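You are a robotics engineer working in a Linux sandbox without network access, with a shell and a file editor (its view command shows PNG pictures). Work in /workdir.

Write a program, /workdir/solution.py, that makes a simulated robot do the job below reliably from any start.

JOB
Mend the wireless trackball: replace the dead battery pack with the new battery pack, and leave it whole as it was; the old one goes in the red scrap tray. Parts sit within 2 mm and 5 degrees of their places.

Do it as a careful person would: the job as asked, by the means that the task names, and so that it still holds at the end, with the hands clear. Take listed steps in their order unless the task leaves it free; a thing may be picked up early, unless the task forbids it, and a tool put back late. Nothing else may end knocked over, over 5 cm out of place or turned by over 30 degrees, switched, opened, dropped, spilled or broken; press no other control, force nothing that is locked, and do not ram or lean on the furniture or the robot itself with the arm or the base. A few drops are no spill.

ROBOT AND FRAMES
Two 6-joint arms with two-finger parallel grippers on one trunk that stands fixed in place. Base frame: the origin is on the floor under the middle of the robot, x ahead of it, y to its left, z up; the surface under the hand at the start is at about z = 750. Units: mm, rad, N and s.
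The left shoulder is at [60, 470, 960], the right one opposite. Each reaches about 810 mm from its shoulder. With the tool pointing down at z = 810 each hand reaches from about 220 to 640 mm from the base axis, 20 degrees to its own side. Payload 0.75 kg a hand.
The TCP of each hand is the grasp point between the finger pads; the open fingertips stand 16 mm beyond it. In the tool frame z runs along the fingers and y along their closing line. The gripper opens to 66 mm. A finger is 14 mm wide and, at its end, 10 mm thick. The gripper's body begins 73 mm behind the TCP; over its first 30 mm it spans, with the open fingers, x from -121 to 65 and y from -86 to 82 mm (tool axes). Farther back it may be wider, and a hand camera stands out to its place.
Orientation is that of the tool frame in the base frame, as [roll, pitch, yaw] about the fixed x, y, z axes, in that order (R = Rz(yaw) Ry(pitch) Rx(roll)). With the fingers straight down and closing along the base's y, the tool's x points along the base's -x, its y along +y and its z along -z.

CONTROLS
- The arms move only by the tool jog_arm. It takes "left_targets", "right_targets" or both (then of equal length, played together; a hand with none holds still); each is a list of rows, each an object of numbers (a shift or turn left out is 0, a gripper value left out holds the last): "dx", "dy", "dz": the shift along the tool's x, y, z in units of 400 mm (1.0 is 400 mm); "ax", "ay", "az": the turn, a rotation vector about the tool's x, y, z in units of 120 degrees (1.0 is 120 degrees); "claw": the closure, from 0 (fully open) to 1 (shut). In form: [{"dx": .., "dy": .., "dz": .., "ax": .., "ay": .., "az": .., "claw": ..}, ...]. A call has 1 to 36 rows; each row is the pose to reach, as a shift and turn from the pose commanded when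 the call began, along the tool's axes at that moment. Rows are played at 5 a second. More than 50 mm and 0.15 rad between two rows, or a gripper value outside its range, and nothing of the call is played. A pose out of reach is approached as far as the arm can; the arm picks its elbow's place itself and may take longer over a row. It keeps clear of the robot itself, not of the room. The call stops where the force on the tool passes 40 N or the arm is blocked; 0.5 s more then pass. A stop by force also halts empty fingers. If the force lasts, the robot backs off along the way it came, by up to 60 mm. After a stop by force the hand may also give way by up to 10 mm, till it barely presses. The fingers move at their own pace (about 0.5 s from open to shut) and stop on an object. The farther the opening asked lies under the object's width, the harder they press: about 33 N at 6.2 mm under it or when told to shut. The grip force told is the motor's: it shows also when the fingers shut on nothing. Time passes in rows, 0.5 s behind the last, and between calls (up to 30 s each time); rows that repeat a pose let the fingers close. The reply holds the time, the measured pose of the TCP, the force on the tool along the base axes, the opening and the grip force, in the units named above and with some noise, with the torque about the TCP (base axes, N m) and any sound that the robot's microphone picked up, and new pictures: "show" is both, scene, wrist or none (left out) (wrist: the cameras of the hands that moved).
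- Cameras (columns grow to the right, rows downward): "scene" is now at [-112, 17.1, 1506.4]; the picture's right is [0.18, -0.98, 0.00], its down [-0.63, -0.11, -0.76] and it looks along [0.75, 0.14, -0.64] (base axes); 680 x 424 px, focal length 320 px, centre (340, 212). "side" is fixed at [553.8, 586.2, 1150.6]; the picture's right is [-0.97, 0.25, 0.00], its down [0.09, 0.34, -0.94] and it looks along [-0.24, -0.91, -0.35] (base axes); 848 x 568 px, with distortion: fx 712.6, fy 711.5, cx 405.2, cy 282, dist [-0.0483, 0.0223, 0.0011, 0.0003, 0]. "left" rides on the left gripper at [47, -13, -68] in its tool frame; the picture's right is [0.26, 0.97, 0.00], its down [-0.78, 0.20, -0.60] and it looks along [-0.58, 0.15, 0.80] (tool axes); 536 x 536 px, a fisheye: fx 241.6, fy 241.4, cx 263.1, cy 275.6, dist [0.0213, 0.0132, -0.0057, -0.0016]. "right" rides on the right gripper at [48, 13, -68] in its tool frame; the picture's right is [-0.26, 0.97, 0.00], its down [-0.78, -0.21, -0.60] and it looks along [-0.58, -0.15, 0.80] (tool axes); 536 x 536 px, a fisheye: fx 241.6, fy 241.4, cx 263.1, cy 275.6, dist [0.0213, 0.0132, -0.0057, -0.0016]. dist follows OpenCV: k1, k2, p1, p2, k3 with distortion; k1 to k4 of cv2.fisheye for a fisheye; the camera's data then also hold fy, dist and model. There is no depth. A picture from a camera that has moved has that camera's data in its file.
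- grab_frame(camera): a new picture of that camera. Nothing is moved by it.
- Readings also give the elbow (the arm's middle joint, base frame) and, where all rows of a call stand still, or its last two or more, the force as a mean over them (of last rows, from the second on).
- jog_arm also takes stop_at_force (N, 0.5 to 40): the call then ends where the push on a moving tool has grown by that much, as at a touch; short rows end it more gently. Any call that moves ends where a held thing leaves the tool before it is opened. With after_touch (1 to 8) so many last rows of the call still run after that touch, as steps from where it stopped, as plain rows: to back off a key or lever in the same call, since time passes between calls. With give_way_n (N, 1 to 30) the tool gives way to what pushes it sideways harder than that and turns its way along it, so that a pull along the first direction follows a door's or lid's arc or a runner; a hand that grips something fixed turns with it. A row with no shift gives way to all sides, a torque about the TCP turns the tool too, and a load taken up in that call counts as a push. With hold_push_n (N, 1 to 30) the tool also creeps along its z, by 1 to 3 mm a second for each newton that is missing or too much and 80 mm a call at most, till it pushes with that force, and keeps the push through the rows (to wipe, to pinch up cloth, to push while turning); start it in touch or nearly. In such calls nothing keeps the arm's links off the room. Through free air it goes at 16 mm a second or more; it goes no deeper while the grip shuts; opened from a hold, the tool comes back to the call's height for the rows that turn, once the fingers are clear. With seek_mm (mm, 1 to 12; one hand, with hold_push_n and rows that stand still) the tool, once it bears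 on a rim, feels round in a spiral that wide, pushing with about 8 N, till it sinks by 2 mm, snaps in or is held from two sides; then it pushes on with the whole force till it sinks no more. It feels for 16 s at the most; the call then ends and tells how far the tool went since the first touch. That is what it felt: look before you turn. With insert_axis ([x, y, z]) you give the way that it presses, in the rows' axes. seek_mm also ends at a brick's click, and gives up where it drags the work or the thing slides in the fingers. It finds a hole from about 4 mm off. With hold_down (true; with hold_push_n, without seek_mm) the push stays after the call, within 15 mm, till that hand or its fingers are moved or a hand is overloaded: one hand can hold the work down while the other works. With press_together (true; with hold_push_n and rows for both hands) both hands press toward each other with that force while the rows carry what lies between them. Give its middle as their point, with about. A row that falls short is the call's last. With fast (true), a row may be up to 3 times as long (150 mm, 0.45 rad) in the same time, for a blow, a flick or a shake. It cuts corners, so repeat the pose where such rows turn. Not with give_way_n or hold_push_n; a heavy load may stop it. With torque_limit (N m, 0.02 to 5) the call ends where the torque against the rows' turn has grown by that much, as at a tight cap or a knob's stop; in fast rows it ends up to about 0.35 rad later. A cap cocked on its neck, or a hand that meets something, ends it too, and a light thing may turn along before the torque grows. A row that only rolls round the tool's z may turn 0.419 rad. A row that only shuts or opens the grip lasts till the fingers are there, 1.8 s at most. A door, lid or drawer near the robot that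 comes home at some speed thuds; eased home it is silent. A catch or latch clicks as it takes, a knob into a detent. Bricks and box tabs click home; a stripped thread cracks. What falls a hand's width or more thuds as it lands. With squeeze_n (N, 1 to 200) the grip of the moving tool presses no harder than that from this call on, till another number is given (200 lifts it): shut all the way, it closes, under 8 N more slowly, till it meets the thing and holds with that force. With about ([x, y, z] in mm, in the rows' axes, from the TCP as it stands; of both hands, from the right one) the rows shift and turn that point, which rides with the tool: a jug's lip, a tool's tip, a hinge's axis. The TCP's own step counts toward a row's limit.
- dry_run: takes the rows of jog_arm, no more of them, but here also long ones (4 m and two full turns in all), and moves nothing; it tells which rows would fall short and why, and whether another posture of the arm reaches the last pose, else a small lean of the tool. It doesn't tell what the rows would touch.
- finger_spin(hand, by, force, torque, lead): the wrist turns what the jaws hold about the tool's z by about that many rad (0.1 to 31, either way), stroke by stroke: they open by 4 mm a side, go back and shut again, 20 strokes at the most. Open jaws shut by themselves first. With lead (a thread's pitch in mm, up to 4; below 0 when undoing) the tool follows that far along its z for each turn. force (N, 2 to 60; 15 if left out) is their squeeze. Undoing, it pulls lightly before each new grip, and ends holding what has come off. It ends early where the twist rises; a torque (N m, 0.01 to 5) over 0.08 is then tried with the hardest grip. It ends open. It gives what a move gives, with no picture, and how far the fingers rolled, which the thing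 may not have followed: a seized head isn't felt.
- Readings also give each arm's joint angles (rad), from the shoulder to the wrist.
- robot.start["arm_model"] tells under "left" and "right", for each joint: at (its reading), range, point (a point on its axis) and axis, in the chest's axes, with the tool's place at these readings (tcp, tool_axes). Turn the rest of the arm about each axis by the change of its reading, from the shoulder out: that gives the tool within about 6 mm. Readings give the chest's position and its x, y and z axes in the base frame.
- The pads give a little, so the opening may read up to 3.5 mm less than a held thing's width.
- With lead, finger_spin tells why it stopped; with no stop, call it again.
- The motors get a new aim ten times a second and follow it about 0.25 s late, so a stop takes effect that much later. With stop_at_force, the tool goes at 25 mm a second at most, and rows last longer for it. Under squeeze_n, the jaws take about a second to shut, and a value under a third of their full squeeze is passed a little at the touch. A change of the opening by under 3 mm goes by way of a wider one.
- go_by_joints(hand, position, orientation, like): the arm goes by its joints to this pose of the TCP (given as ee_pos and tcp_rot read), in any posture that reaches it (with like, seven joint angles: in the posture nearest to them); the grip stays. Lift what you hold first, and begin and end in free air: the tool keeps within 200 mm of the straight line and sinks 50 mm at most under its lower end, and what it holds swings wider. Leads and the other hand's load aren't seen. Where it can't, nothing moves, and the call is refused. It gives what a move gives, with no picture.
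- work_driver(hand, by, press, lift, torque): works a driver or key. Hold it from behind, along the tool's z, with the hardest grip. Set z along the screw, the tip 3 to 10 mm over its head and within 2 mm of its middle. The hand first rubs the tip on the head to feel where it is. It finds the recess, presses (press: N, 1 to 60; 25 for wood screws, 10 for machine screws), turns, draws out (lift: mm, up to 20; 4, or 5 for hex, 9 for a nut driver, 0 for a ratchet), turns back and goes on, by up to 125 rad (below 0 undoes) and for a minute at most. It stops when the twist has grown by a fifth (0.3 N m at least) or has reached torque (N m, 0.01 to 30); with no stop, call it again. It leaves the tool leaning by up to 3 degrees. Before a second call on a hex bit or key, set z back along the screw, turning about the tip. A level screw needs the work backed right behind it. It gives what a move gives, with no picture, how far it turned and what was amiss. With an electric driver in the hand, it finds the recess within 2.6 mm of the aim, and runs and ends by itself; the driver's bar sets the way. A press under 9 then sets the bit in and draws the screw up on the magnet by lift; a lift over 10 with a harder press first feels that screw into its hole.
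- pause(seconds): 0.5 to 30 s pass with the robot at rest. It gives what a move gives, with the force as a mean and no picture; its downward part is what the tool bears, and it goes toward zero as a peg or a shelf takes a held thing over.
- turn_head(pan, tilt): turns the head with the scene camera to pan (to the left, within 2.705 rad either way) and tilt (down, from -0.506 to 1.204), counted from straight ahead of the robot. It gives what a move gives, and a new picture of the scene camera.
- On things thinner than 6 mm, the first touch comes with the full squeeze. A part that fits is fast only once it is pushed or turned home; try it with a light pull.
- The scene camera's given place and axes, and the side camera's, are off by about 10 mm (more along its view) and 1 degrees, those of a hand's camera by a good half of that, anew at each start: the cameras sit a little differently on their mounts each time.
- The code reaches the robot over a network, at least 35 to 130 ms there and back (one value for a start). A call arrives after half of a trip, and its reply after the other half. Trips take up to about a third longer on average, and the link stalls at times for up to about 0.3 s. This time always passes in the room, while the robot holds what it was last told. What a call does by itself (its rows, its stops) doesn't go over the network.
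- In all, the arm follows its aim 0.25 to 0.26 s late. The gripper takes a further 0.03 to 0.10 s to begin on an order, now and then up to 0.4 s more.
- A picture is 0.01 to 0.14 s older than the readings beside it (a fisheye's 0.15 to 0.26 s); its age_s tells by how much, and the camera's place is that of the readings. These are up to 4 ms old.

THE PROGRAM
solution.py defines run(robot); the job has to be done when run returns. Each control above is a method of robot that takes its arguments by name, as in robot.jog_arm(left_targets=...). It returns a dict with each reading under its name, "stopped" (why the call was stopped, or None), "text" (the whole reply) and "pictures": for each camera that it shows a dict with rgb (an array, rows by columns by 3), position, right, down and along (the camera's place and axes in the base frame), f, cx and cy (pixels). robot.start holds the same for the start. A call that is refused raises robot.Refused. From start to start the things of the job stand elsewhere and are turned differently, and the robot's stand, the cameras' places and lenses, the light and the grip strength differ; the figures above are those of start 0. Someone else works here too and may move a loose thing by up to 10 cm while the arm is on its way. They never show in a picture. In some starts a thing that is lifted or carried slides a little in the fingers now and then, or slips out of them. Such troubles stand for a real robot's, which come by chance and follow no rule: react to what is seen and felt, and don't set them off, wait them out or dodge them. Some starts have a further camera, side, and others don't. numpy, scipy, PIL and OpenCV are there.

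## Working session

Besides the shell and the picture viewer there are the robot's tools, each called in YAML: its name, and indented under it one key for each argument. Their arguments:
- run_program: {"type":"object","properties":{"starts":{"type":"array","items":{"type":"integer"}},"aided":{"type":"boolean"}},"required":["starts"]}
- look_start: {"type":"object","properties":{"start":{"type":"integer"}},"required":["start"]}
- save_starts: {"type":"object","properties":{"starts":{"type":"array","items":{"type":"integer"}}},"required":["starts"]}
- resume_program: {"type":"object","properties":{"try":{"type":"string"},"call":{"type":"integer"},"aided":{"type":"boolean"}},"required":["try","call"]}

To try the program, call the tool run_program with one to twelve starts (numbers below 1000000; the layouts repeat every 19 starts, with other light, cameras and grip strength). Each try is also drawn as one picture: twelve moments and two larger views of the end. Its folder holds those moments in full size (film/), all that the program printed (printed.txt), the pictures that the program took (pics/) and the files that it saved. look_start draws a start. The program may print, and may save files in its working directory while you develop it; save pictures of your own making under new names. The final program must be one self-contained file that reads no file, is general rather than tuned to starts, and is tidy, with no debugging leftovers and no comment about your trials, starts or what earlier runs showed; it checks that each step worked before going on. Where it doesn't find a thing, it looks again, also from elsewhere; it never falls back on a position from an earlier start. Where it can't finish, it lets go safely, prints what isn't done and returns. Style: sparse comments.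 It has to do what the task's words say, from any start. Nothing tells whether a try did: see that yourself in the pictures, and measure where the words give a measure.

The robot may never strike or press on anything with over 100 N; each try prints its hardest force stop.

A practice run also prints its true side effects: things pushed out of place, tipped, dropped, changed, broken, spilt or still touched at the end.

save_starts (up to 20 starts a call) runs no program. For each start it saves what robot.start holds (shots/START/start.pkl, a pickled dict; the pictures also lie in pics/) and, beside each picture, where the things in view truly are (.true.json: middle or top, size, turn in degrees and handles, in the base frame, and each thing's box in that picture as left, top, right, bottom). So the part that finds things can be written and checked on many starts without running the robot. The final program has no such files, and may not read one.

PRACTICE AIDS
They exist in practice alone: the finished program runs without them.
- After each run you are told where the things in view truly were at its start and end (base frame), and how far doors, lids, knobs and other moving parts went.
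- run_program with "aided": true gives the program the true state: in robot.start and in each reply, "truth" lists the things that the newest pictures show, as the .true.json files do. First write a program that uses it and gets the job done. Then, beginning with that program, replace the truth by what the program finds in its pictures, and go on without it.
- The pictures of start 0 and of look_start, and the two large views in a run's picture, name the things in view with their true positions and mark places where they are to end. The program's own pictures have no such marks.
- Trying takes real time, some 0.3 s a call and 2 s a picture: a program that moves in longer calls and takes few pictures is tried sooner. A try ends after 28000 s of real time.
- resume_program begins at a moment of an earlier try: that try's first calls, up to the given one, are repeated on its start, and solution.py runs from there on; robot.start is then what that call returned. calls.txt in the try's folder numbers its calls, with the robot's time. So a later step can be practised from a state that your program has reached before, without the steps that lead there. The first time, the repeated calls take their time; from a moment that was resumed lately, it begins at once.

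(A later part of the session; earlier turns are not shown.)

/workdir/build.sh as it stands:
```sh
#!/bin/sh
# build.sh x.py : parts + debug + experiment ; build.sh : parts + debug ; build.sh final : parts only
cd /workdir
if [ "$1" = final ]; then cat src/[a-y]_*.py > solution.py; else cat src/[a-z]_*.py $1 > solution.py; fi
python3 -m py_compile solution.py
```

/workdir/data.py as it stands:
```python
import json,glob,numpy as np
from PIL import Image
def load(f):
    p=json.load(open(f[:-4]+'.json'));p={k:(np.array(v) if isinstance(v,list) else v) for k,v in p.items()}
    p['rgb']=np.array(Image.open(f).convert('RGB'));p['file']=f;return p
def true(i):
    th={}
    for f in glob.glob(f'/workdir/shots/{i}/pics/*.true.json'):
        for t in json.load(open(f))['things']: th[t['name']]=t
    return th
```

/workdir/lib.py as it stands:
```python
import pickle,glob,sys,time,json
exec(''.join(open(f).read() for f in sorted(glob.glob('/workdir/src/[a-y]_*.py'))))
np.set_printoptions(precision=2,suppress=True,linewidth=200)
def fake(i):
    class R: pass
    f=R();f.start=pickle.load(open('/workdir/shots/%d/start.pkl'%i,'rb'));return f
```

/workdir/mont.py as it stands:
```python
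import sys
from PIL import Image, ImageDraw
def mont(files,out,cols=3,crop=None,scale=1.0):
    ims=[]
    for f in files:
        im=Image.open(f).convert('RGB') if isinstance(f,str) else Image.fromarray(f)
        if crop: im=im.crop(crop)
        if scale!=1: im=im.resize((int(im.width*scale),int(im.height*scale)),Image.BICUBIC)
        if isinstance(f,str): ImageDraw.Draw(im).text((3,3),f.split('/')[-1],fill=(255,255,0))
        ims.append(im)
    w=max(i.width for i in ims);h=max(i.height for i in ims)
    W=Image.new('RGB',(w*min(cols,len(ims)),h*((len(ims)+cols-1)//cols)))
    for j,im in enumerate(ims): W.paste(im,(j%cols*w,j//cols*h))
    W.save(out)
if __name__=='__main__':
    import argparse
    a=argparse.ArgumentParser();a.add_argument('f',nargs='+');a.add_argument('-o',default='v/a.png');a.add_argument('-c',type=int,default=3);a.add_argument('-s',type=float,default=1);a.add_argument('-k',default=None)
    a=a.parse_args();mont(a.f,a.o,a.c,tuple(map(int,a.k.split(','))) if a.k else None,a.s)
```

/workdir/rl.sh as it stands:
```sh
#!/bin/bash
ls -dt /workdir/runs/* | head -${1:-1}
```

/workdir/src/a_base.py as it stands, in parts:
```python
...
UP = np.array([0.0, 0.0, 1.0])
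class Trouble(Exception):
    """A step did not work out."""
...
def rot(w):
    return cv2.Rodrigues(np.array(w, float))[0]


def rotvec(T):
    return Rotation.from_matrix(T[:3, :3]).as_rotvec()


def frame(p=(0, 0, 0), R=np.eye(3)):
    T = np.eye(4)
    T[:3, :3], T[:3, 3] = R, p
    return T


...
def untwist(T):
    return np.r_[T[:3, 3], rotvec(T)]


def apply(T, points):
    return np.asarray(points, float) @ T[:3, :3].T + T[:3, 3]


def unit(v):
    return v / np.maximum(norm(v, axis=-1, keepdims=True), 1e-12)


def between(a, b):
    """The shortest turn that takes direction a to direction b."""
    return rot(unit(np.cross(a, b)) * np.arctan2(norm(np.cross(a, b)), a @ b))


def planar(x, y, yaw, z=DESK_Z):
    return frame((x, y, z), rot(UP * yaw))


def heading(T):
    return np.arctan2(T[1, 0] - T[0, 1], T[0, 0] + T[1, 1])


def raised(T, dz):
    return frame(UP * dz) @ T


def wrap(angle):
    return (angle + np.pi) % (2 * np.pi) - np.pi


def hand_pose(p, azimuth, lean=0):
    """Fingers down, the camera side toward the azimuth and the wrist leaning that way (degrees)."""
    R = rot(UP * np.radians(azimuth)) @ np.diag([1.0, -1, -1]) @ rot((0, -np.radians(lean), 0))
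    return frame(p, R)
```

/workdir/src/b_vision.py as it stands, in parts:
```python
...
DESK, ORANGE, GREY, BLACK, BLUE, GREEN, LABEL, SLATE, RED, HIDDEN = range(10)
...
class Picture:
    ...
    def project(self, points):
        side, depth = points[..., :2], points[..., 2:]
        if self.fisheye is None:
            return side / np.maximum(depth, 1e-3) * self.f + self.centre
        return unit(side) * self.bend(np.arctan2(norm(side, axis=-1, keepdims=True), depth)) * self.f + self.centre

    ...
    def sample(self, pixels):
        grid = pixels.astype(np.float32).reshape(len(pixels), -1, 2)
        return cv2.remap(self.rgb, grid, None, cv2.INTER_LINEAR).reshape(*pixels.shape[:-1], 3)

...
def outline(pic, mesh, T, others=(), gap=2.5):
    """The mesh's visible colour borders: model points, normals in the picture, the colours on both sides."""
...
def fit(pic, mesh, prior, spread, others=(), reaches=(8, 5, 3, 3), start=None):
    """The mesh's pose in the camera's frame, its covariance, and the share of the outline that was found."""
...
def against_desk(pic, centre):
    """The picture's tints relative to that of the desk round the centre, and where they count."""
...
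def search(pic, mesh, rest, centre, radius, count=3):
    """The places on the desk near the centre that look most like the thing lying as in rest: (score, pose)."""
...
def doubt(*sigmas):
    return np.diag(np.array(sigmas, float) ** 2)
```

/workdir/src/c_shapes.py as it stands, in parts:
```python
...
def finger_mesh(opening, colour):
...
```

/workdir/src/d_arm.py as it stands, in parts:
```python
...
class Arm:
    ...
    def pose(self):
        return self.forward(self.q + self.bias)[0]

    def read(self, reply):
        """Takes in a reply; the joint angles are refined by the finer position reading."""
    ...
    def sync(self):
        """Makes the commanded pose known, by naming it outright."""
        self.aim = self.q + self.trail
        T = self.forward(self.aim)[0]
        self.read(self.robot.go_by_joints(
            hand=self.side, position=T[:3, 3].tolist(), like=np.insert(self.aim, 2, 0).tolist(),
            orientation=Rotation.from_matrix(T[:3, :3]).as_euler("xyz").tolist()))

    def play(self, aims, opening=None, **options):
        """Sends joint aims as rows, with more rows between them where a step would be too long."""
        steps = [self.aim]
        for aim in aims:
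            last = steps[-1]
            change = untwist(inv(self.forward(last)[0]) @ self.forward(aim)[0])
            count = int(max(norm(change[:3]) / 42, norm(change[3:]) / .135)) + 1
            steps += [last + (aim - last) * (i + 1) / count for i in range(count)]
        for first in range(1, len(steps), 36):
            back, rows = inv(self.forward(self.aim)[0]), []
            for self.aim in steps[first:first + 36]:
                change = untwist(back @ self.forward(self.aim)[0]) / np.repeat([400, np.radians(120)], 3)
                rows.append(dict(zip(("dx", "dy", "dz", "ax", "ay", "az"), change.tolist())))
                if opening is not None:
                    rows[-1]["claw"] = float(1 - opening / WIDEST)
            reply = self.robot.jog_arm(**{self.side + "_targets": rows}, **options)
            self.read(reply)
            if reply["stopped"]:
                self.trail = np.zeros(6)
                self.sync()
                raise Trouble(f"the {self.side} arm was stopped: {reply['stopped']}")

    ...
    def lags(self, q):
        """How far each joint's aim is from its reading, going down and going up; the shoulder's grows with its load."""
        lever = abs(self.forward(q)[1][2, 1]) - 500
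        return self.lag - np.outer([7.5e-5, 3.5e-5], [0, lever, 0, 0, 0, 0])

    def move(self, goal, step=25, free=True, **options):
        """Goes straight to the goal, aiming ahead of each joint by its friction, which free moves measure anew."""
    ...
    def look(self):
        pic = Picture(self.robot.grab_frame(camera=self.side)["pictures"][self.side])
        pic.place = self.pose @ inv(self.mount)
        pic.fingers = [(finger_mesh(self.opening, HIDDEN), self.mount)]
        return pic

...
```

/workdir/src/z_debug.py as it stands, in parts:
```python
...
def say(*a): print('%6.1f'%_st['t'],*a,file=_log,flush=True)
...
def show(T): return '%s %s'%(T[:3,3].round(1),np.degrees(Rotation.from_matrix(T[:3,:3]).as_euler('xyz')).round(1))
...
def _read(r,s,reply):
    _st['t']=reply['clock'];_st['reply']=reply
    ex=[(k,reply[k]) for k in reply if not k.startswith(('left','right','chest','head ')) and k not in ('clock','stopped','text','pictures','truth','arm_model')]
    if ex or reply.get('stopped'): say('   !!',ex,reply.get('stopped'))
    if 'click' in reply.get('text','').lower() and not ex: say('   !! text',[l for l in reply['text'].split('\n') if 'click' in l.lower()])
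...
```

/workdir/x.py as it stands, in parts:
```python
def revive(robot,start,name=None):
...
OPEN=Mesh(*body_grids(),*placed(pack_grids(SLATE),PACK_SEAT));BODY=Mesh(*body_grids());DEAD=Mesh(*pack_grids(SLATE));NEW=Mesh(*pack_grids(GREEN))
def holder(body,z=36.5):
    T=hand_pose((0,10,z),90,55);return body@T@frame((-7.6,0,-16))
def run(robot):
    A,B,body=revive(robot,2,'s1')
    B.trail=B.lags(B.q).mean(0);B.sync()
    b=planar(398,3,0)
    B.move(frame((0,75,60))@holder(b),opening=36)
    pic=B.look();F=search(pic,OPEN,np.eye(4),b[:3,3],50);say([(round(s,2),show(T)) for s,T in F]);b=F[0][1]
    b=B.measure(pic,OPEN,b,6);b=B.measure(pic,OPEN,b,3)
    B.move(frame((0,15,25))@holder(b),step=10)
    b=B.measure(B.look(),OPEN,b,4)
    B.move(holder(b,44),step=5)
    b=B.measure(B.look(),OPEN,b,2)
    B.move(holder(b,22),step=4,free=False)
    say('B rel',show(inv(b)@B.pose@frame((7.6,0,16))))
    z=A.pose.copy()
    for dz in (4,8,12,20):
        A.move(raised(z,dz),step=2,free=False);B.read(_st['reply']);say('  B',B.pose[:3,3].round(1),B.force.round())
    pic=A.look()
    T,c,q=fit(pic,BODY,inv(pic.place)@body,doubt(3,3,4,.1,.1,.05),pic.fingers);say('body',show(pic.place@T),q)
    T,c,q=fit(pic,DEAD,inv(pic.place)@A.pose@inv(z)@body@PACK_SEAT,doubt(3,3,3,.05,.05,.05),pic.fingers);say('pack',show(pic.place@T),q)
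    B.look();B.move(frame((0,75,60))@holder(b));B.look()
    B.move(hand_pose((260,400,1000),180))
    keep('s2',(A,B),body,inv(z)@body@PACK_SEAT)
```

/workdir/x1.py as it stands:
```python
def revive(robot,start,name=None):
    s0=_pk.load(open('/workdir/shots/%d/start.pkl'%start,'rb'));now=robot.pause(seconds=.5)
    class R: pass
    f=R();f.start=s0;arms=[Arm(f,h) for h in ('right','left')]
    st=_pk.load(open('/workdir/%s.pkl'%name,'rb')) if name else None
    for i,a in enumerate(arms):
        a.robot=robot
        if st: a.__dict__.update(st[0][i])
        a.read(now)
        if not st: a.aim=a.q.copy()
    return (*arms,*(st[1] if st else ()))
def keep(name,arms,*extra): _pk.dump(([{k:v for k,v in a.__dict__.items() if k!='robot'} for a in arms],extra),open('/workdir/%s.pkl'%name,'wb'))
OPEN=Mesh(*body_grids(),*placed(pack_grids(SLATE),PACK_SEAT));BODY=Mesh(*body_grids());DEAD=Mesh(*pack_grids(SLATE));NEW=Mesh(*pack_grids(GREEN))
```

View /workdir/runs/018_start2/film.png

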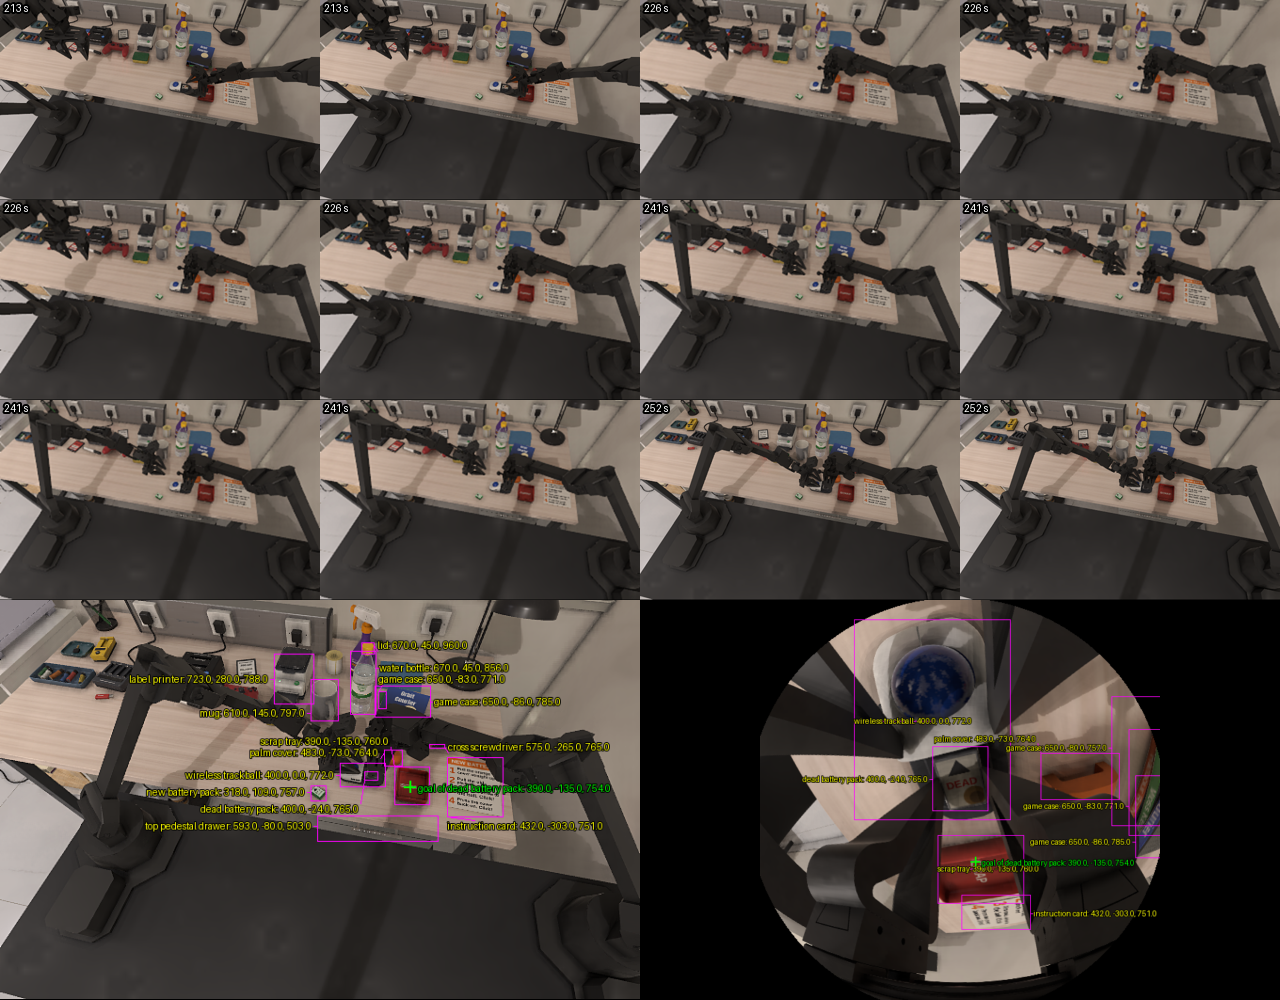

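```bash
cd /workdir && python3 - <<'E'
s=open('src/d_arm.py').read()
s=s.replace('''                self.trail = np.zeros(6)
                self.sync()''','''                self.trail = self.lags(self.q).mean(0)
                self.sync()''')
open('src/d_arm.py','w').write(s)
s=open('x.py').read()
s=s.replace('''        A.move(raised(z,dz),step=2,free=False);B.read''','''        try: A.move(raised(z,dz),step=2,free=False)
        except Trouble as e: say('after stop',A.pose[:3,3].round(1),A.opening,A.force)
        B.read''').replace("B.force.round())","B.force.round(),((B.aim-B.q)*1000).round())")
s=s.replace("    z=A.pose.copy()\n","    A.read(_st['reply']);z=A.pose.copy();say('A',show(z),A.opening,A.force)\n")
s=s.replace("    B.look();B.move(frame((0,75,60))@holder(b));B.look()\n","    B.trail=B.lags(B.q).mean(0);B.sync();B.move(frame((0,75,60))@holder(b));B.look()\n")
open('x.py','w').write(s)
s=open('src/z_debug.py').read()
s=s.replace("say('   !!',ex,reply.get('stopped'))","say('   !!',[e for e in ex if 'stopped' not in e[0]],reply.get('stopped'),s.pose[:3,3].round(1),s.opening)")
open('src/z_debug.py','w').write(s)
E
./build.sh x.py
```

```text
(no output)
```

resume_program:
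  try: "017_start2"
  call: 146

```text
start 2: the program crashed; ended at 241 s after 4 calls; force stops 0; side effects: tb body is still touched; picture: runs/019_start2/film.png
truly, at the start (base frame, mm): wireless trackball middle [401.0, 5.0, 772.0], turned -91.0 degrees; new battery pack middle [318.0, 109.0, 757.0], turned -27.0 degrees; palm cover middle [370.0, 6.0, 775.0], turned -91.0 degrees; red scrap tray top [390.0, -135.0, 754.0], turned -90.0 degrees; scrap tray middle [390.0, -135.0, 760.0], turned -90.0 degrees; instruction card middle [432.0, -303.0, 751.0], turned -91.0 degrees; lid middle [670.0, 45.0, 960.0], turned -90.0 degrees; cross screwdriver middle [575.0, -265.0, 765.0], turned -76.0 degrees; game case middle [650.0, -86.0, 785.0], turned -101.0 degrees; game case middle [650.0, -83.0, 771.0], turned -84.0 degrees; water bottle middle [670.0, 45.0, 856.0], turned -90.0 degrees; game case middle [650.0, -80.0, 757.0], turned -95.0 degrees; mug middle [610.0, 145.0, 797.0], turned -150.0 degrees
truly, at the end (base frame, mm): wireless trackball middle [397.0, 4.0, 772.0], turned 0.0 degrees; new battery pack middle [318.0, 109.0, 757.0], turned -27.0 degrees; palm cover middle [483.0, -73.0, 764.0], turned 2.0 degrees; dead battery pack middle [397.0, -20.0, 765.0], turned 0.0 degrees; red scrap tray top [390.0, -135.0, 754.0], turned -90.0 degrees; scrap tray middle [390.0, -135.0, 760.0], turned -90.0 degrees; mug middle [610.0, 145.0, 797.0], turned -150.0 degrees; sponge middle [568.0, 275.0, 766.0]; game case middle [650.0, -83.0, 771.0], turned -84.0 degrees; game case middle [650.0, -80.0, 757.0], turned -95.0 degrees; game case middle [650.0, -86.0, 785.0], turned -101.0 degrees; water bottle middle [670.0, 45.0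, 856.0], turned -90.0 degrees; instruction card middle [432.0, -303.0, 751.0], turned -91.0 degrees; lid middle [670.0, 45.0, 960.0], turned -90.0 degrees; cross screwdriver middle [575.0, -265.0, 765.0], turned -76.0 degrees; top pedestal drawer middle [593.0, -80.0, 503.0], slid to 0.0 (shut 0.0, open 455.0)
truly, parts that move: top pedestal drawer slides from 0 (shut) to 455 (open) mm: 0 at the start, 0 to 0 on the way, 0 at the end
Traceback (most recent call last):
  File "solution.py", line 646, in run
    b=B.measure(pic,OPEN,b,6);b=B.measure(pic,OPEN,b,3)
                                ~~~~~~~~~^^^^^^^^^^^^^^
  File "solution.py", line 600, in g
    r=f(*a,**k);after(r,*a,**k);return r
  File "solution.py", line 571, in measure
    lever = np.cross(jacobian[3:].T, pose[:3, 3] - T[:3, 3]).T
                                     ~~~~^^^^^^^
TypeError: 'NoneType' object is not subscriptable
```

```bash
cd /workdir && R=$(./rl.sh) && tail -n +9 $R/log.txt && python3 mont.py $(ls $R/fit*.jpg | tail -n 2) $(ls $R/pics/*.png | tail -n 2) -c 4 -s .8
```

```text
(no output)
```

View /workdir/v/a.png

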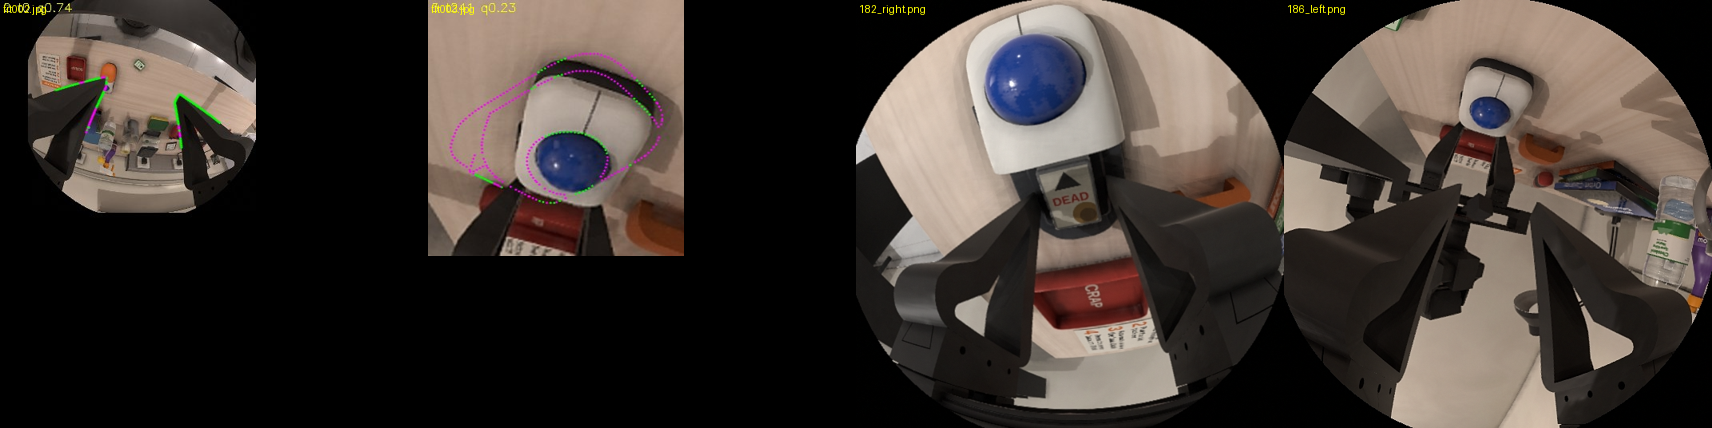

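```bash
cd /workdir && python3 - <<'E'
s=open('x.py').read()
s=s.replace("pic=B.look();F=search(pic,OPEN,np.eye(4),b[:3,3],50);say([(round(s,2),show(T)) for s,T in F]);b=F[0][1]","B.bias=np.array([0,2,0,33,26,8])/1000;pic=B.look();b=planar(380.5,-7,-.066)")
open('x.py','w').write(s)
E
./build.sh x.py
```

```text
(no output)
```

resume_program:
  try: "017_start2"
  call: 146

```text
start 2: the program ran to its end; ended at 265 s after 19 calls; force stops 0; side effects: tb dead is still touched; picture: runs/020_start2/film.png
truly, at the start (base frame, mm): wireless trackball middle [401.0, 5.0, 772.0], turned -91.0 degrees; new battery pack middle [318.0, 109.0, 757.0], turned -27.0 degrees; palm cover middle [370.0, 6.0, 775.0], turned -91.0 degrees; red scrap tray top [390.0, -135.0, 754.0], turned -90.0 degrees; scrap tray middle [390.0, -135.0, 760.0], turned -90.0 degrees; instruction card middle [432.0, -303.0, 751.0], turned -91.0 degrees; lid middle [670.0, 45.0, 960.0], turned -90.0 degrees; cross screwdriver middle [575.0, -265.0, 765.0], turned -76.0 degrees; game case middle [650.0, -86.0, 785.0], turned -101.0 degrees; game case middle [650.0, -83.0, 771.0], turned -84.0 degrees; water bottle middle [670.0, 45.0, 856.0], turned -90.0 degrees; game case middle [650.0, -80.0, 757.0], turned -95.0 degrees; mug middle [610.0, 145.0, 797.0], turned -150.0 degrees
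truly, at the end (base frame, mm): wireless trackball middle [397.0, -3.0, 772.0], turned -1.0 degrees; new battery pack middle [318.0, 109.0, 757.0], turned -27.0 degrees; palm cover middle [483.0, -73.0, 764.0], turned 2.0 degrees; dead battery pack middle [398.0, -26.0, 778.0], turned -1.0 degrees; red scrap tray top [390.0, -135.0, 754.0], turned -90.0 degrees; scrap tray middle [390.0, -135.0, 760.0], turned -90.0 degrees; game case middle [650.0, -86.0, 785.0], turned -101.0 degrees; game case middle [650.0, -83.0, 771.0], turned -84.0 degrees; game case middle [650.0, -80.0, 757.0], turned -95.0 degrees; instruction card middle [432.0, -303.0, 751.0], turned -91.0 degrees; water bottle middle [670.0, 45.0, 856.0], turned -90.0 degrees; cross screwdriver middle [575.0, -265.0, 765.0], turned -76.0 degrees; mug middle [610.0, 145.0, 797.0], turned -150.0 degrees; lid middle [670.0, 45.0, 960.0], turned -90.0 degrees; sponge middle [568.0, 275.0, 766.0]; top pedestal drawer middle [593.0, -80.0, 503.0], slid to 0.0 (shut 0.0, open 455.0)
truly, parts that move: top pedestal drawer slides from 0 (shut) to 455 (open) mm: 0 at the start, 0 to 0 on the way, 0 at the end
```

```bash
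cd /workdir && R=$(./rl.sh) && tail -n +8 $R/log.txt && python3 mont.py $(ls $R/fit*.jpg | tail -n 2) $(ls $R/pics/*.png | tail -n 2) -c 4 -s .8
```

```text
 249.4 move l [384.9   5.9 800.2] err [ 2.9 -3.7 12.8] [-1.4 -0.5 -0.1] F [-6.  8. 13.] op 36.2 lag [ 0 12 -6 -1 -4 -2]
 249.4 B rel [ 3.3  6.2 35.1] [178.9  56.4  89. ]
 249.4 A [422.1 -40.2 777.3] [-179.9    0.4   88.1] 36.2 [-1.6  -4.34  2.97]
 251.2    !! [('heard', 'pop')] stopped in row 5 (right hand): the held thing left the tool; the commanded pose is now the measured one [422.1 -39.  784.8] 23.0
 252.1 after stop [422.  -39.  785.5] 23.0 [-5.  -5.3 -0.2]
 252.1   B [385.    5.6 800.4] [-1.  3.  2.] [ -0.  11.  -5.  -3.  -6. -10.]
 253.3    !! [('heard', 'snap')] None [421.8 -39.9 785.3] 23.0
 253.3 move r [421.8 -39.9 785.3] err [-0.2  0.3 -0. ] [-0.2  0.1 -0.1] F [ 7.  9. -4.] op 23.0 lag [ -3 -54  10   0  -6  -2]
 253.3    !! [('heard', 'snap')] None [385.1   5.3 800.7] 36.3
 253.3   B [385.1   5.3 800.7] [-2.  0.  1.] [-0. 10. -5. -6. -6. -3.]
 255.0 move r [421.4 -40.8 785.4] err [-0.7 -0.6 -3.9] [-0.3  0.3 -0.1] F [ 8. 10. -5.] op 23.0 lag [ -2 -59   6   1  -1  -1]
 255.0   B [385.4   5.  801.1] [ 2. -2.  0.] [ -0.  11.  -6. -12.  -6.   2.]
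 257.2    !! [('heard', 'pop')] None [420.8 -41.9 794.6] 23.0
 257.2 move r [420.8 -41.9 794.6] err [-1.3 -1.8 -2.7] [-0.4  0.4 -0.1] F [ 5.  6. -4.] op 23.0 lag [ -2 -53  -1   1  -1   0]
 257.2    !! [('heard', 'pop')] None [385.2   4.9 801.1] 36.3
 257.2   B [385.2   4.9 801.1] [ 1. -1. -0.] [ -1.  11.  -6. -13.  -6.   2.]
 257.2 body [421.2 -14.9 748.5] [-2.5  0.8 -2.7] 0.4015748031496063
 257.2 pack [421.  -36.3 781.1] [-2.3 -0.2 -2. ] 0.6302521008403361
 260.6 move l [381.4  84.4 864.6] err [-0.7 -0.2  2.7] [-0.4 -0.1 -0.2] F [ 5. -4. -4.] op 36.3 lag [ -1 -39   0  -3   1  11]
 265.0 move l [ 259.8  399.1 1000.3] err [-0.2 -0.9  0.3] [-0.  -0.2  0.3] F [ 5. -2.  1.] op 36.3 lag [ -6 -19   0  -2   5   0]
```

View /workdir/v/a.png

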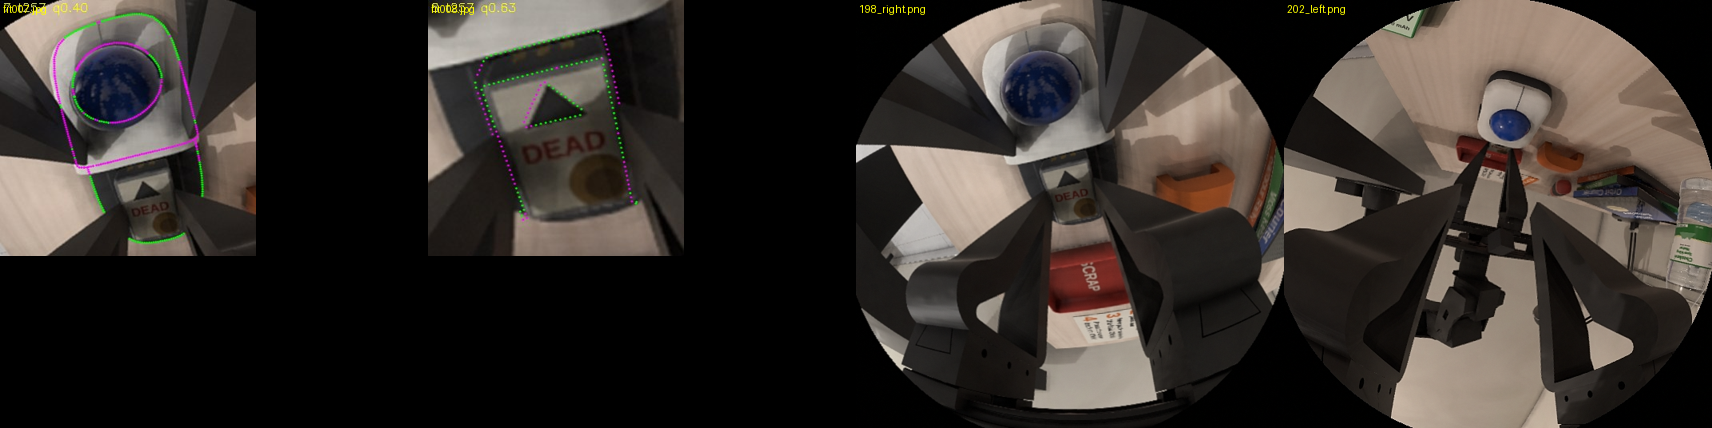

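```bash
cd /workdir && cp x.py x2.py && cat x1.py > x.py; cat >> x.py <<'E'
def run(robot):
    def o(n):
        r=_st['reply'];say(n,r['right_opening'],r['right_gripper_force'],r['left_opening'],r['right_ee_pos'])
    A,B,body=revive(robot,2,'s1');o('revive')
    B.trail=B.lags(B.q).mean(0);B.sync();o('sync')
    B.move(raised(B.pose,-10));o('move')
    B.move(raised(B.pose,-10),opening=36);o('move claw')
    say(_st['reply']['text'])
    B.move(raised(B.pose,-10),opening=50);o('move claw')
    B.read(robot.pause(seconds=1));o('pause')
    A.look()
E
./build.sh x.py
```

```text
(no output)
```

resume_program:
  try: "017_start2"
  call: 146

```text
start 2: the program ran to its end; ended at 242 s after 7 calls; force stops 0; side effects: tb body is still touched; picture: runs/021_start2/film.png
truly, at the start (base frame, mm): wireless trackball middle [401.0, 5.0, 772.0], turned -91.0 degrees; new battery pack middle [318.0, 109.0, 757.0], turned -27.0 degrees; palm cover middle [370.0, 6.0, 775.0], turned -91.0 degrees; red scrap tray top [390.0, -135.0, 754.0], turned -90.0 degrees; scrap tray middle [390.0, -135.0, 760.0], turned -90.0 degrees; instruction card middle [432.0, -303.0, 751.0], turned -91.0 degrees; lid middle [670.0, 45.0, 960.0], turned -90.0 degrees; cross screwdriver middle [575.0, -265.0, 765.0], turned -76.0 degrees; game case middle [650.0, -86.0, 785.0], turned -101.0 degrees; game case middle [650.0, -83.0, 771.0], turned -84.0 degrees; water bottle middle [670.0, 45.0, 856.0], turned -90.0 degrees; game case middle [650.0, -80.0, 757.0], turned -95.0 degrees; mug middle [610.0, 145.0, 797.0], turned -150.0 degrees
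truly, at the end (base frame, mm): wireless trackball middle [397.0, 4.0, 772.0], turned 0.0 degrees; new battery pack middle [318.0, 109.0, 757.0], turned -27.0 degrees; palm cover middle [483.0, -73.0, 764.0], turned 2.0 degrees; dead battery pack middle [397.0, -20.0, 765.0], turned 0.0 degrees; red scrap tray top [390.0, -135.0, 754.0], turned -90.0 degrees; scrap tray middle [390.0, -135.0, 760.0], turned -90.0 degrees; game case middle [650.0, -83.0, 771.0], turned -84.0 degrees; game case middle [650.0, -80.0, 757.0], turned -95.0 degrees; game case middle [650.0, -86.0, 785.0], turned -101.0 degrees; instruction card middle [432.0, -303.0, 751.0], turned -91.0 degrees; mug middle [610.0, 145.0, 797.0], turned -150.0 degrees; cross screwdriver middle [575.0, -265.0, 765.0], turned -76.0 degrees; water bottle middle [670.0, 45.0, 856.0], turned -90.0 degrees; lid middle [670.0, 45.0, 960.0], turned -90.0 degrees; top pedestal drawer middle [593.0, -80.0, 503.0], slid to 0.0 (shut 0.0, open 455.0); sponge middle [568.0, 275.0, 766.0]
truly, parts that move: top pedestal drawer slides from 0 (shut) to 455 (open) mm: 0 at the start, 0 to 0 on the way, 0 at the end
```

```bash
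cd /workdir && R=$(./rl.sh) && cut -c1-260 $R/log.txt
```

```text
 234.6 revive 36.2 25.3 65.9 [402.0, -40.2, 779.1]
 236.3 sync 36.2 25.6 65.9 [402.1, -40.1, 779.1]
 237.6 move l [ 246.4  402.2 1052.1] err [-1.1  0.2  0.9] [-0.  -0.1 -0. ] F [ 4. -2.  3.] op 65.9 lag [ -1 -19   2   0  -8  -1]
 237.6 move 36.2 25.3 65.9 [402.1, -40.1, 779.1]
 238.9 move l [ 246.2  402.3 1041.3] err [-0.2  0.1 -0.8] [ 0. -0.  0.] F [ 4. -2.  3.] op 35.8 lag [ -1 -18  -1   0  -4  -1]
 238.9 move claw 36.2 25.8 35.8 [402.1, -40.1, 779.1]
 238.9 clock: 238.9
left_ee_pos: [246.2, 402.4, 1041.3]
left_tcp_rot: [-3.115, 0.047, -3.14]
left_ft_force: [3.3, -1.4, 2.9]
left_mean force: [4.37, -1.69, 2.71]
left_moment: [0.0, 0.16, 0.0]
left_opening: 35.8
left_gripper_force: 0.1
left_joint angles: [0.34, -0.572, 0.0, 2.155, 0.009, 1.506, 0.34]
left_elbow: [-45.0, 505.7, 1243.8]
right_ee_pos: [402.1, -40.1, 779.1]
right_tcp_rot: [-3.052, 0.016, 1.513]
right_ft_force: [-4.5, -5.6, 2.6]
right_mean force: [-4.6, -5.35, 2.47]
right_moment: [0.12, -0.09, -0.02]
right_opening: 36.2
right_gripper_force: 25.8
right_joint angles: [0.876, 0.967, 0.0, 0.955, 0.066, 1.285, 2.484]
right_elbow: [239.9, -255.9, 1078.9]
left joints allow a turn about the tool's z of: [3.316, -2.618]
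chest position: [0.1, -0.0, 959.9]
chest axes: [[1.0, 0.0, 0.0], [0.0, 1.0, 0.0], [0.0, 0.0, 1.0]]
head pan, tilt: [0.19, 1.019]
 240.1 move l [ 246.6  402.5 1030.7] err [ 0.3  0.1 -0.6] [-0. -0.  0.] F [-0. -1.  3.] op 50.1 lag [ 0  4 -2  1 -2  0]
 240.1 move claw 36.2 25.2 50.1 [402.2, -40.0, 779.1]
 241.8 pause 36.2 25.2 50.1 [402.2, -40.0, 779.1]
```

```bash
cd /workdir && python3 - <<'E'
from lib import *
f=fake(2);A=Arm(f,'right');print(A.limits.T,A.pivots[1],A.wrist,A.q)
for T in(hand_pose((400,-100,780),180),hand_pose((300,-200,780),90),hand_pose((450,0,900),270),hand_pose((398,-20,800),270,55)):
    q=A.route(T)[-1];o=apply(T,A.wrist)-A.pivots[1];print(q,np.arctan2(o[1],o[0]).round(2),wrap(np.arctan2(T[1,0],T[0,0])-np.arctan2(-o[1],-o[0])).round(2),norm(o).round())
E
cat > src/d_arm.py <<'E'
# ---------------------------------------------------------------- arms

JOINTS = [0, 1, 3, 4, 5, 6]
SHOULDER = np.array([0, 1, 0, 0, 0, 0])
WIDEST = 66.0
TIP = frame((2.6, 0, 16))
LEVEL = [2, 3, 4]


class Arm:
    """One arm with its camera. Poses are the joint readings plus offsets learnt from things standing on the desk."""

    def __init__(self, robot, side):
        self.robot, self.side, self.other = robot, side, None
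        start, model = robot.start, robot.start["arm_model"][side]
        chest = frame(start["chest position"], np.array(start["chest axes"]).T)
        self.zero, self.limits = np.array(model["at"])[JOINTS], np.array(model["range"])[JOINTS]
        self.pivots = apply(chest, model["point"])[JOINTS]
        self.axes = unit(np.array(model["axis"])[JOINTS] @ chest[:3, :3].T)
        self.tool = chest @ frame(model["tcp"], Rotation.from_matrix(np.array(model["tool_axes"]).T).as_matrix())
        self.wrist = apply(inv(self.tool), self.pivots[4]) * UP
        self.outward = np.sign(self.pivots[0, 1])
        self.home = hand_pose((260, 400 * self.outward, 1000), 180)
        self.bias, self.unsure = np.zeros(6), doubt(.01, .015, .02, .05, .05, .03)
        self.lag = np.array([[-1.7, -46, -12, -1.3, -4.5, -2], [1.7, -6, 2, 1.3, 2.5, 2]]) / 1000
        self.q = np.array(start[side + "_joint angles"])[JOINTS]
        self.read(start)
        self.aim, self.heard = self.q.copy(), ""
        self.held = self.in_hand = None
        self.mount = self.find_mount(Picture(start["pictures"][side]))

    def find_mount(self, pic):
        """The tool's pose in the camera's frame, from where the fingers show."""
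        nominal, mesh = inv(pic.place) @ self.forward(self.q)[0], finger_mesh(WIDEST, BLACK)
        points, normals, colours = outline(pic, mesh, nominal, gap=5)
        outward = 4 * normals * np.where(colours[0] == BLACK, 1, -1)[:, None]
        shifts = np.mgrid[-18:19:2, -18:19:2, -18:19:2].reshape(3, -1).T
        pixels = pic.project(apply(nominal, points + shifts[:, None]))
        outside, inside = (np.log(pic.sample(pixels + s * outward).max(-1) + 10) for s in (1, -1))
        score = np.clip(outside - inside, -.7, .7).mean(1) - 2e-4 * (shifts ** 2).sum(1)
        start = nominal @ frame(shifts[score.argmax()])
        return fit(pic, mesh, nominal, doubt(8, 8, 8, .006, .006, .006), start=start)[0]

    def forward(self, q):
        """The tool's pose and Jacobian."""
        R, shift, axes, pivots = np.eye(3), np.zeros(3), [], []
        for axis, pivot, angle in zip(self.axes, self.pivots, q - self.zero):
            axes.append(R @ axis)
            pivots.append(R @ pivot + shift)
            R = R @ rot(axis * angle)
            shift = pivots[-1] - R @ pivot
        T = frame(shift, R) @ self.tool
        return T, np.vstack([np.cross(axes, T[:3, 3] - pivots).T, np.transpose(axes)])

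    def solve(self, goal, q):
        """The joint readings near q that put the tool at the goal, or None."""
        q = q.copy()
        for _ in range(25):
            T, jacobian = self.forward(q + self.bias)
            step = np.linalg.solve(jacobian, np.r_[goal[:3, 3] - T[:3, 3], rotvec(goal @ inv(T))])
            q += step * min(1, .3 / max(abs(step).max(), 1e-9))
            if abs(step).max() < 1e-4:
                free = (q > self.limits[:, 0] + .06).all() and (q < self.limits[:, 1] - .06).all()
                return q if free and q[2] > .25 and q[4] > .2 else None
        return None

    def strain(self, T):
        """0 for an easy pose, over 1 for one that is too far out or rolls the wrist too far."""
        out = apply(T, self.wrist) - self.pivots[1]
        roll = wrap(np.arctan2(T[1, 0], T[0, 0]) - np.arctan2(-out[1], -out[0]))
        return max((norm(out) - 480) / 105, (abs(roll) - 2.3) / .5, 0)

    def eased(self, T):
        """The pose, leaning toward the shoulder as far as the reach calls for."""
        for _ in range(20):
            out = apply(T, self.wrist) - self.pivots[1]
            if norm(out) > 570:
                T = frame(T[:3, 3], rot(unit(np.cross(out, UP)) * .03) @ T[:3, :3])
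        return T

    @property
    def pose(self):
        return self.forward(self.q + self.bias)[0]

    def read(self, reply):
        """Takes in the readings; the joint angles are refined by the finer position reading."""
        q = np.array(reply[self.side + "_joint angles"])[JOINTS]
        T, jacobian = self.forward(q)
        turned = Rotation.from_euler("xyz", reply[self.side + "_tcp_rot"]).as_matrix() @ T[:3, :3].T
        error = np.r_[reply[self.side + "_ee_pos"] - T[:3, 3], rotvec(turned)]
        weighted = jacobian.T * np.repeat([6e-5, 1], 3)
        q += np.linalg.solve(weighted @ jacobian + np.eye(6), weighted @ error)
        self.unsure = self.unsure + doubt(1, 1, 1, 2, 2, 2) * (4e-5 * min(norm(q - self.q), 1) + 2e-7)
        self.q, self.opening = q, reply[self.side + "_opening"]

    def take(self, reply):
        for arm in (self, self.other):
            arm.read(reply)
            arm.heard += " " + str(reply.get("heard") or "")

    def lags(self, q):
        """How far each joint's aim is from its reading, going down and going up; the shoulder's grows with its load."""
        return self.lag - np.outer([7.5e-5, 3.5e-5], SHOULDER) * (abs(self.forward(q)[1][2, 1]) - 500)

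    def sync(self):
        """Makes the commanded pose known, by naming it outright."""
        self.aim = self.q + self.lags(self.q).mean(0)
        T = self.forward(self.aim)[0]
        self.take(self.robot.go_by_joints(
            hand=self.side, position=T[:3, 3].tolist(), like=np.insert(self.aim, 2, 0).tolist(),
            orientation=Rotation.from_matrix(T[:3, :3]).as_euler("xyz").tolist()))

    def play(self, aims, opening=None, **options):
        """Sends joint aims as rows, with more rows between them where a step would be too long."""
        steps = [self.aim]
        for aim in aims:
            last = steps[-1]
            change = untwist(inv(self.forward(last)[0]) @ self.forward(aim)[0])
            count = int(max(norm(change[:3]) / 42, norm(change[3:]) / .135)) + 1
            steps += [last + (aim - last) * (i + 1) / count for i in range(count)]
        for first in range(1, len(steps), 36):
            back, rows = inv(self.forward(self.aim)[0]), []
            for aim in steps[first:first + 36]:
                change = untwist(back @ self.forward(aim)[0]) / np.repeat([400, np.radians(120)], 3)
                rows.append(dict(zip(("dx", "dy", "dz", "ax", "ay", "az"), change.tolist())))
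                if opening is not None:
                    rows[-1]["claw"] = float(1 - min(opening / WIDEST, 1))
            reply = self.robot.jog_arm(**{self.side + "_targets": rows}, **options)
            self.aim = aim
            self.take(reply)
            if reply["stopped"]:
                self.sync()
                self.other.sync()
                raise Trouble(f"the {self.side} arm was stopped: {reply['stopped']}")

    def route(self, goal, step=25):
        """Joint readings along a straight line to the goal, rolling whichever way the wrist allows, or None."""
        ends = self.pose, goal
        leans = [rotvec(between(-UP, T[:3, 2])) for T in ends]
        yaws = [np.arctan2(*(rot(-lean) @ T[:3, 0])[1::-1]) for lean, T in zip(leans, ends)]
        short = wrap(yaws[1] - yaws[0])
        for turn in (short, short - np.copysign(2 * np.pi, short)):
            shift, tip = goal[:3, 3] - ends[0][:3, 3], leans[1] - leans[0]
            count = int(max(norm(shift) / step, np.hypot(turn, norm(tip)) / .125)) + 1
            path = [self.q]
            for share in np.arange(1, count + 1) / count:
                R = rot(leans[0] + share * tip) @ hand_pose(0, np.degrees(yaws[0] + share * turn))[:3, :3]
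                q = self.solve(frame(ends[0][:3, 3] + share * shift, R), path[-1])
                if q is None or abs(q - path[-1]).max() > .45:
                    break
                path.append(q)
            else:
                return path
        return None

    def move(self, goal, step=25, push=None, opening=None):
        """Goes straight to the goal, aiming ahead of each joint by its friction, which free moves measure anew.

        With push (N) the move is one in touch, and the shoulder adds that much downward force at its end.
        """
        path = self.route(goal, step)
        if path is None:
            raise Trouble(f"the {self.side} hand cannot reach {goal[:3, 3].round()}")
        aims, run = [], np.zeros(6)
        trail = np.clip(self.aim - self.q, *self.lags(self.q))
        for before, after in zip(path, path[1:]):
            change, lags = after - before, self.lags(after)
            run = np.where(change * run > 0, run + change, change)
            trail = np.where(abs(run) > 6e-4, np.where(run > 0, lags[1], lags[0]), trail)
            aims.append(after + trail)
        if push:
            extra = push * abs(self.forward(after)[1][2, 1]) / 2.8e5 + lags[1, 1] - trail[1]
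            aims += [aims[-1] + SHOULDER * extra * share for share in (.25, .5, .75, 1)]
        self.play(aims + aims[-1:] * 2, opening)
        if push is None:
            for way, moved in enumerate((run < -.006, run > .006)):
                self.lag[way] += .7 * moved * np.clip(self.aim - self.q - lags[way], -.008, .008)

    def grip(self, opening):
        """Opens or shuts the fingers, with the joints' aims where the arm does not creep."""
        self.play([self.q + self.lags(self.q).mean(0)] * 5, opening, squeeze_n=25)

    def look(self):
        pic = Picture(self.robot.grab_frame(camera=self.side)["pictures"][self.side])
        pic.place = self.pose @ inv(self.mount)
        pic.fingers = [(finger_mesh(self.opening, HIDDEN), self.mount)]
        return pic

    def measure(self, pic, mesh, pose, slack, others=(), least=.45):
        """Fits a thing that rests on the desk; its height and level correct the joint offsets."""
        T, jacobian = self.forward(self.q + self.bias)
        lever = np.cross(jacobian[3:].T, pose[:3, 3] - T[:3, 3]).T
        effect = -np.vstack([jacobian[:3] + lever, jacobian[3:]])[LEVEL]
        spread = doubt(slack, slack, .3, .008, .008, slack / 40)
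        spread[2:5, 2:5] += effect @ self.unsure @ effect.T
        axes = np.kron(np.eye(2), pose[:3, :3])
        prior = inv(pic.place) @ pose
        seen, posterior, share = fit(pic, mesh, prior, axes.T @ spread @ axes, [*pic.fingers, *others])
        if share < least:
            return None
        gain = self.unsure @ effect.T @ inv(spread[2:5, 2:5])
        self.bias = self.bias + gain @ (axes @ untwist(inv(prior) @ seen))[LEVEL]
        self.unsure = self.unsure - gain @ (spread - axes @ posterior @ axes.T)[2:5, 2:5] @ gain.T
        pic.place = self.pose @ inv(self.mount)
        found = pic.place @ seen
        return frame((*found[:2, 3], pose[2, 3]), rot(UP * heading(found @ inv(pose))) @ pose[:3, :3])


E
python3 - <<'E'
from lib import *
from data import true
from mont import mont
CELLS=np.mgrid[150:760:5,-450:455:5,750:751].transpose(1,2,3,0)[:,:,0].astype(float)
ims=[]
for i in (0,1,5,6,7,10,12,13,14,16,17,18):
    f=fake(i);fr=[]
    for h in('left','right'):
        A=Arm(f,h);pic=Picture(f.start['pictures'][h]);pic.place=A.pose@inv(A.mount);pic.fingers=[(finger_mesh(66,HIDDEN),A.mount)]
        t,clear=against_desk(pic,np.array([380,0.]));px=pic.pixels(CELLS)
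        s=cv2.remap(t,px.astype(np.float32),None,cv2.INTER_LINEAR)
        free=(abs(s[...,1])<.11)&(abs(s[...,2])<.04)&(s[...,0]>-.7)&(s[...,0]<.35)&pic.inside(px)
        im=pic.sample(px);im[~free]=im[~free]*.5+[0,0,127]
        fr.append(im[::-1,::-1].astype(np.uint8))
    ims+=fr
mont(ims,'v/a.png',6,scale=1.4)
E
```

```text
[[-3.05 -1.82  0.03 -3.05 -1.83 -3.05]
 [ 3.05  1.22  3.11  3.05  2.2   3.05]] [  60.01 -470.01  959.9 ] [  -0.      0.   -199.81] [0.91 0.32 1.19 0.   1.64 0.91]
[0.83 0.75 1.38 0.   1.01 0.83] 0.83 -0.83 503.0
[0.84 0.4  2.06 0.   0.68 2.41] 0.84 -2.41 362.0Traceback (most recent call last):
  File "<stdin>", line 4, in <module>
TypeError: 'NoneType' object is not subscriptable
```

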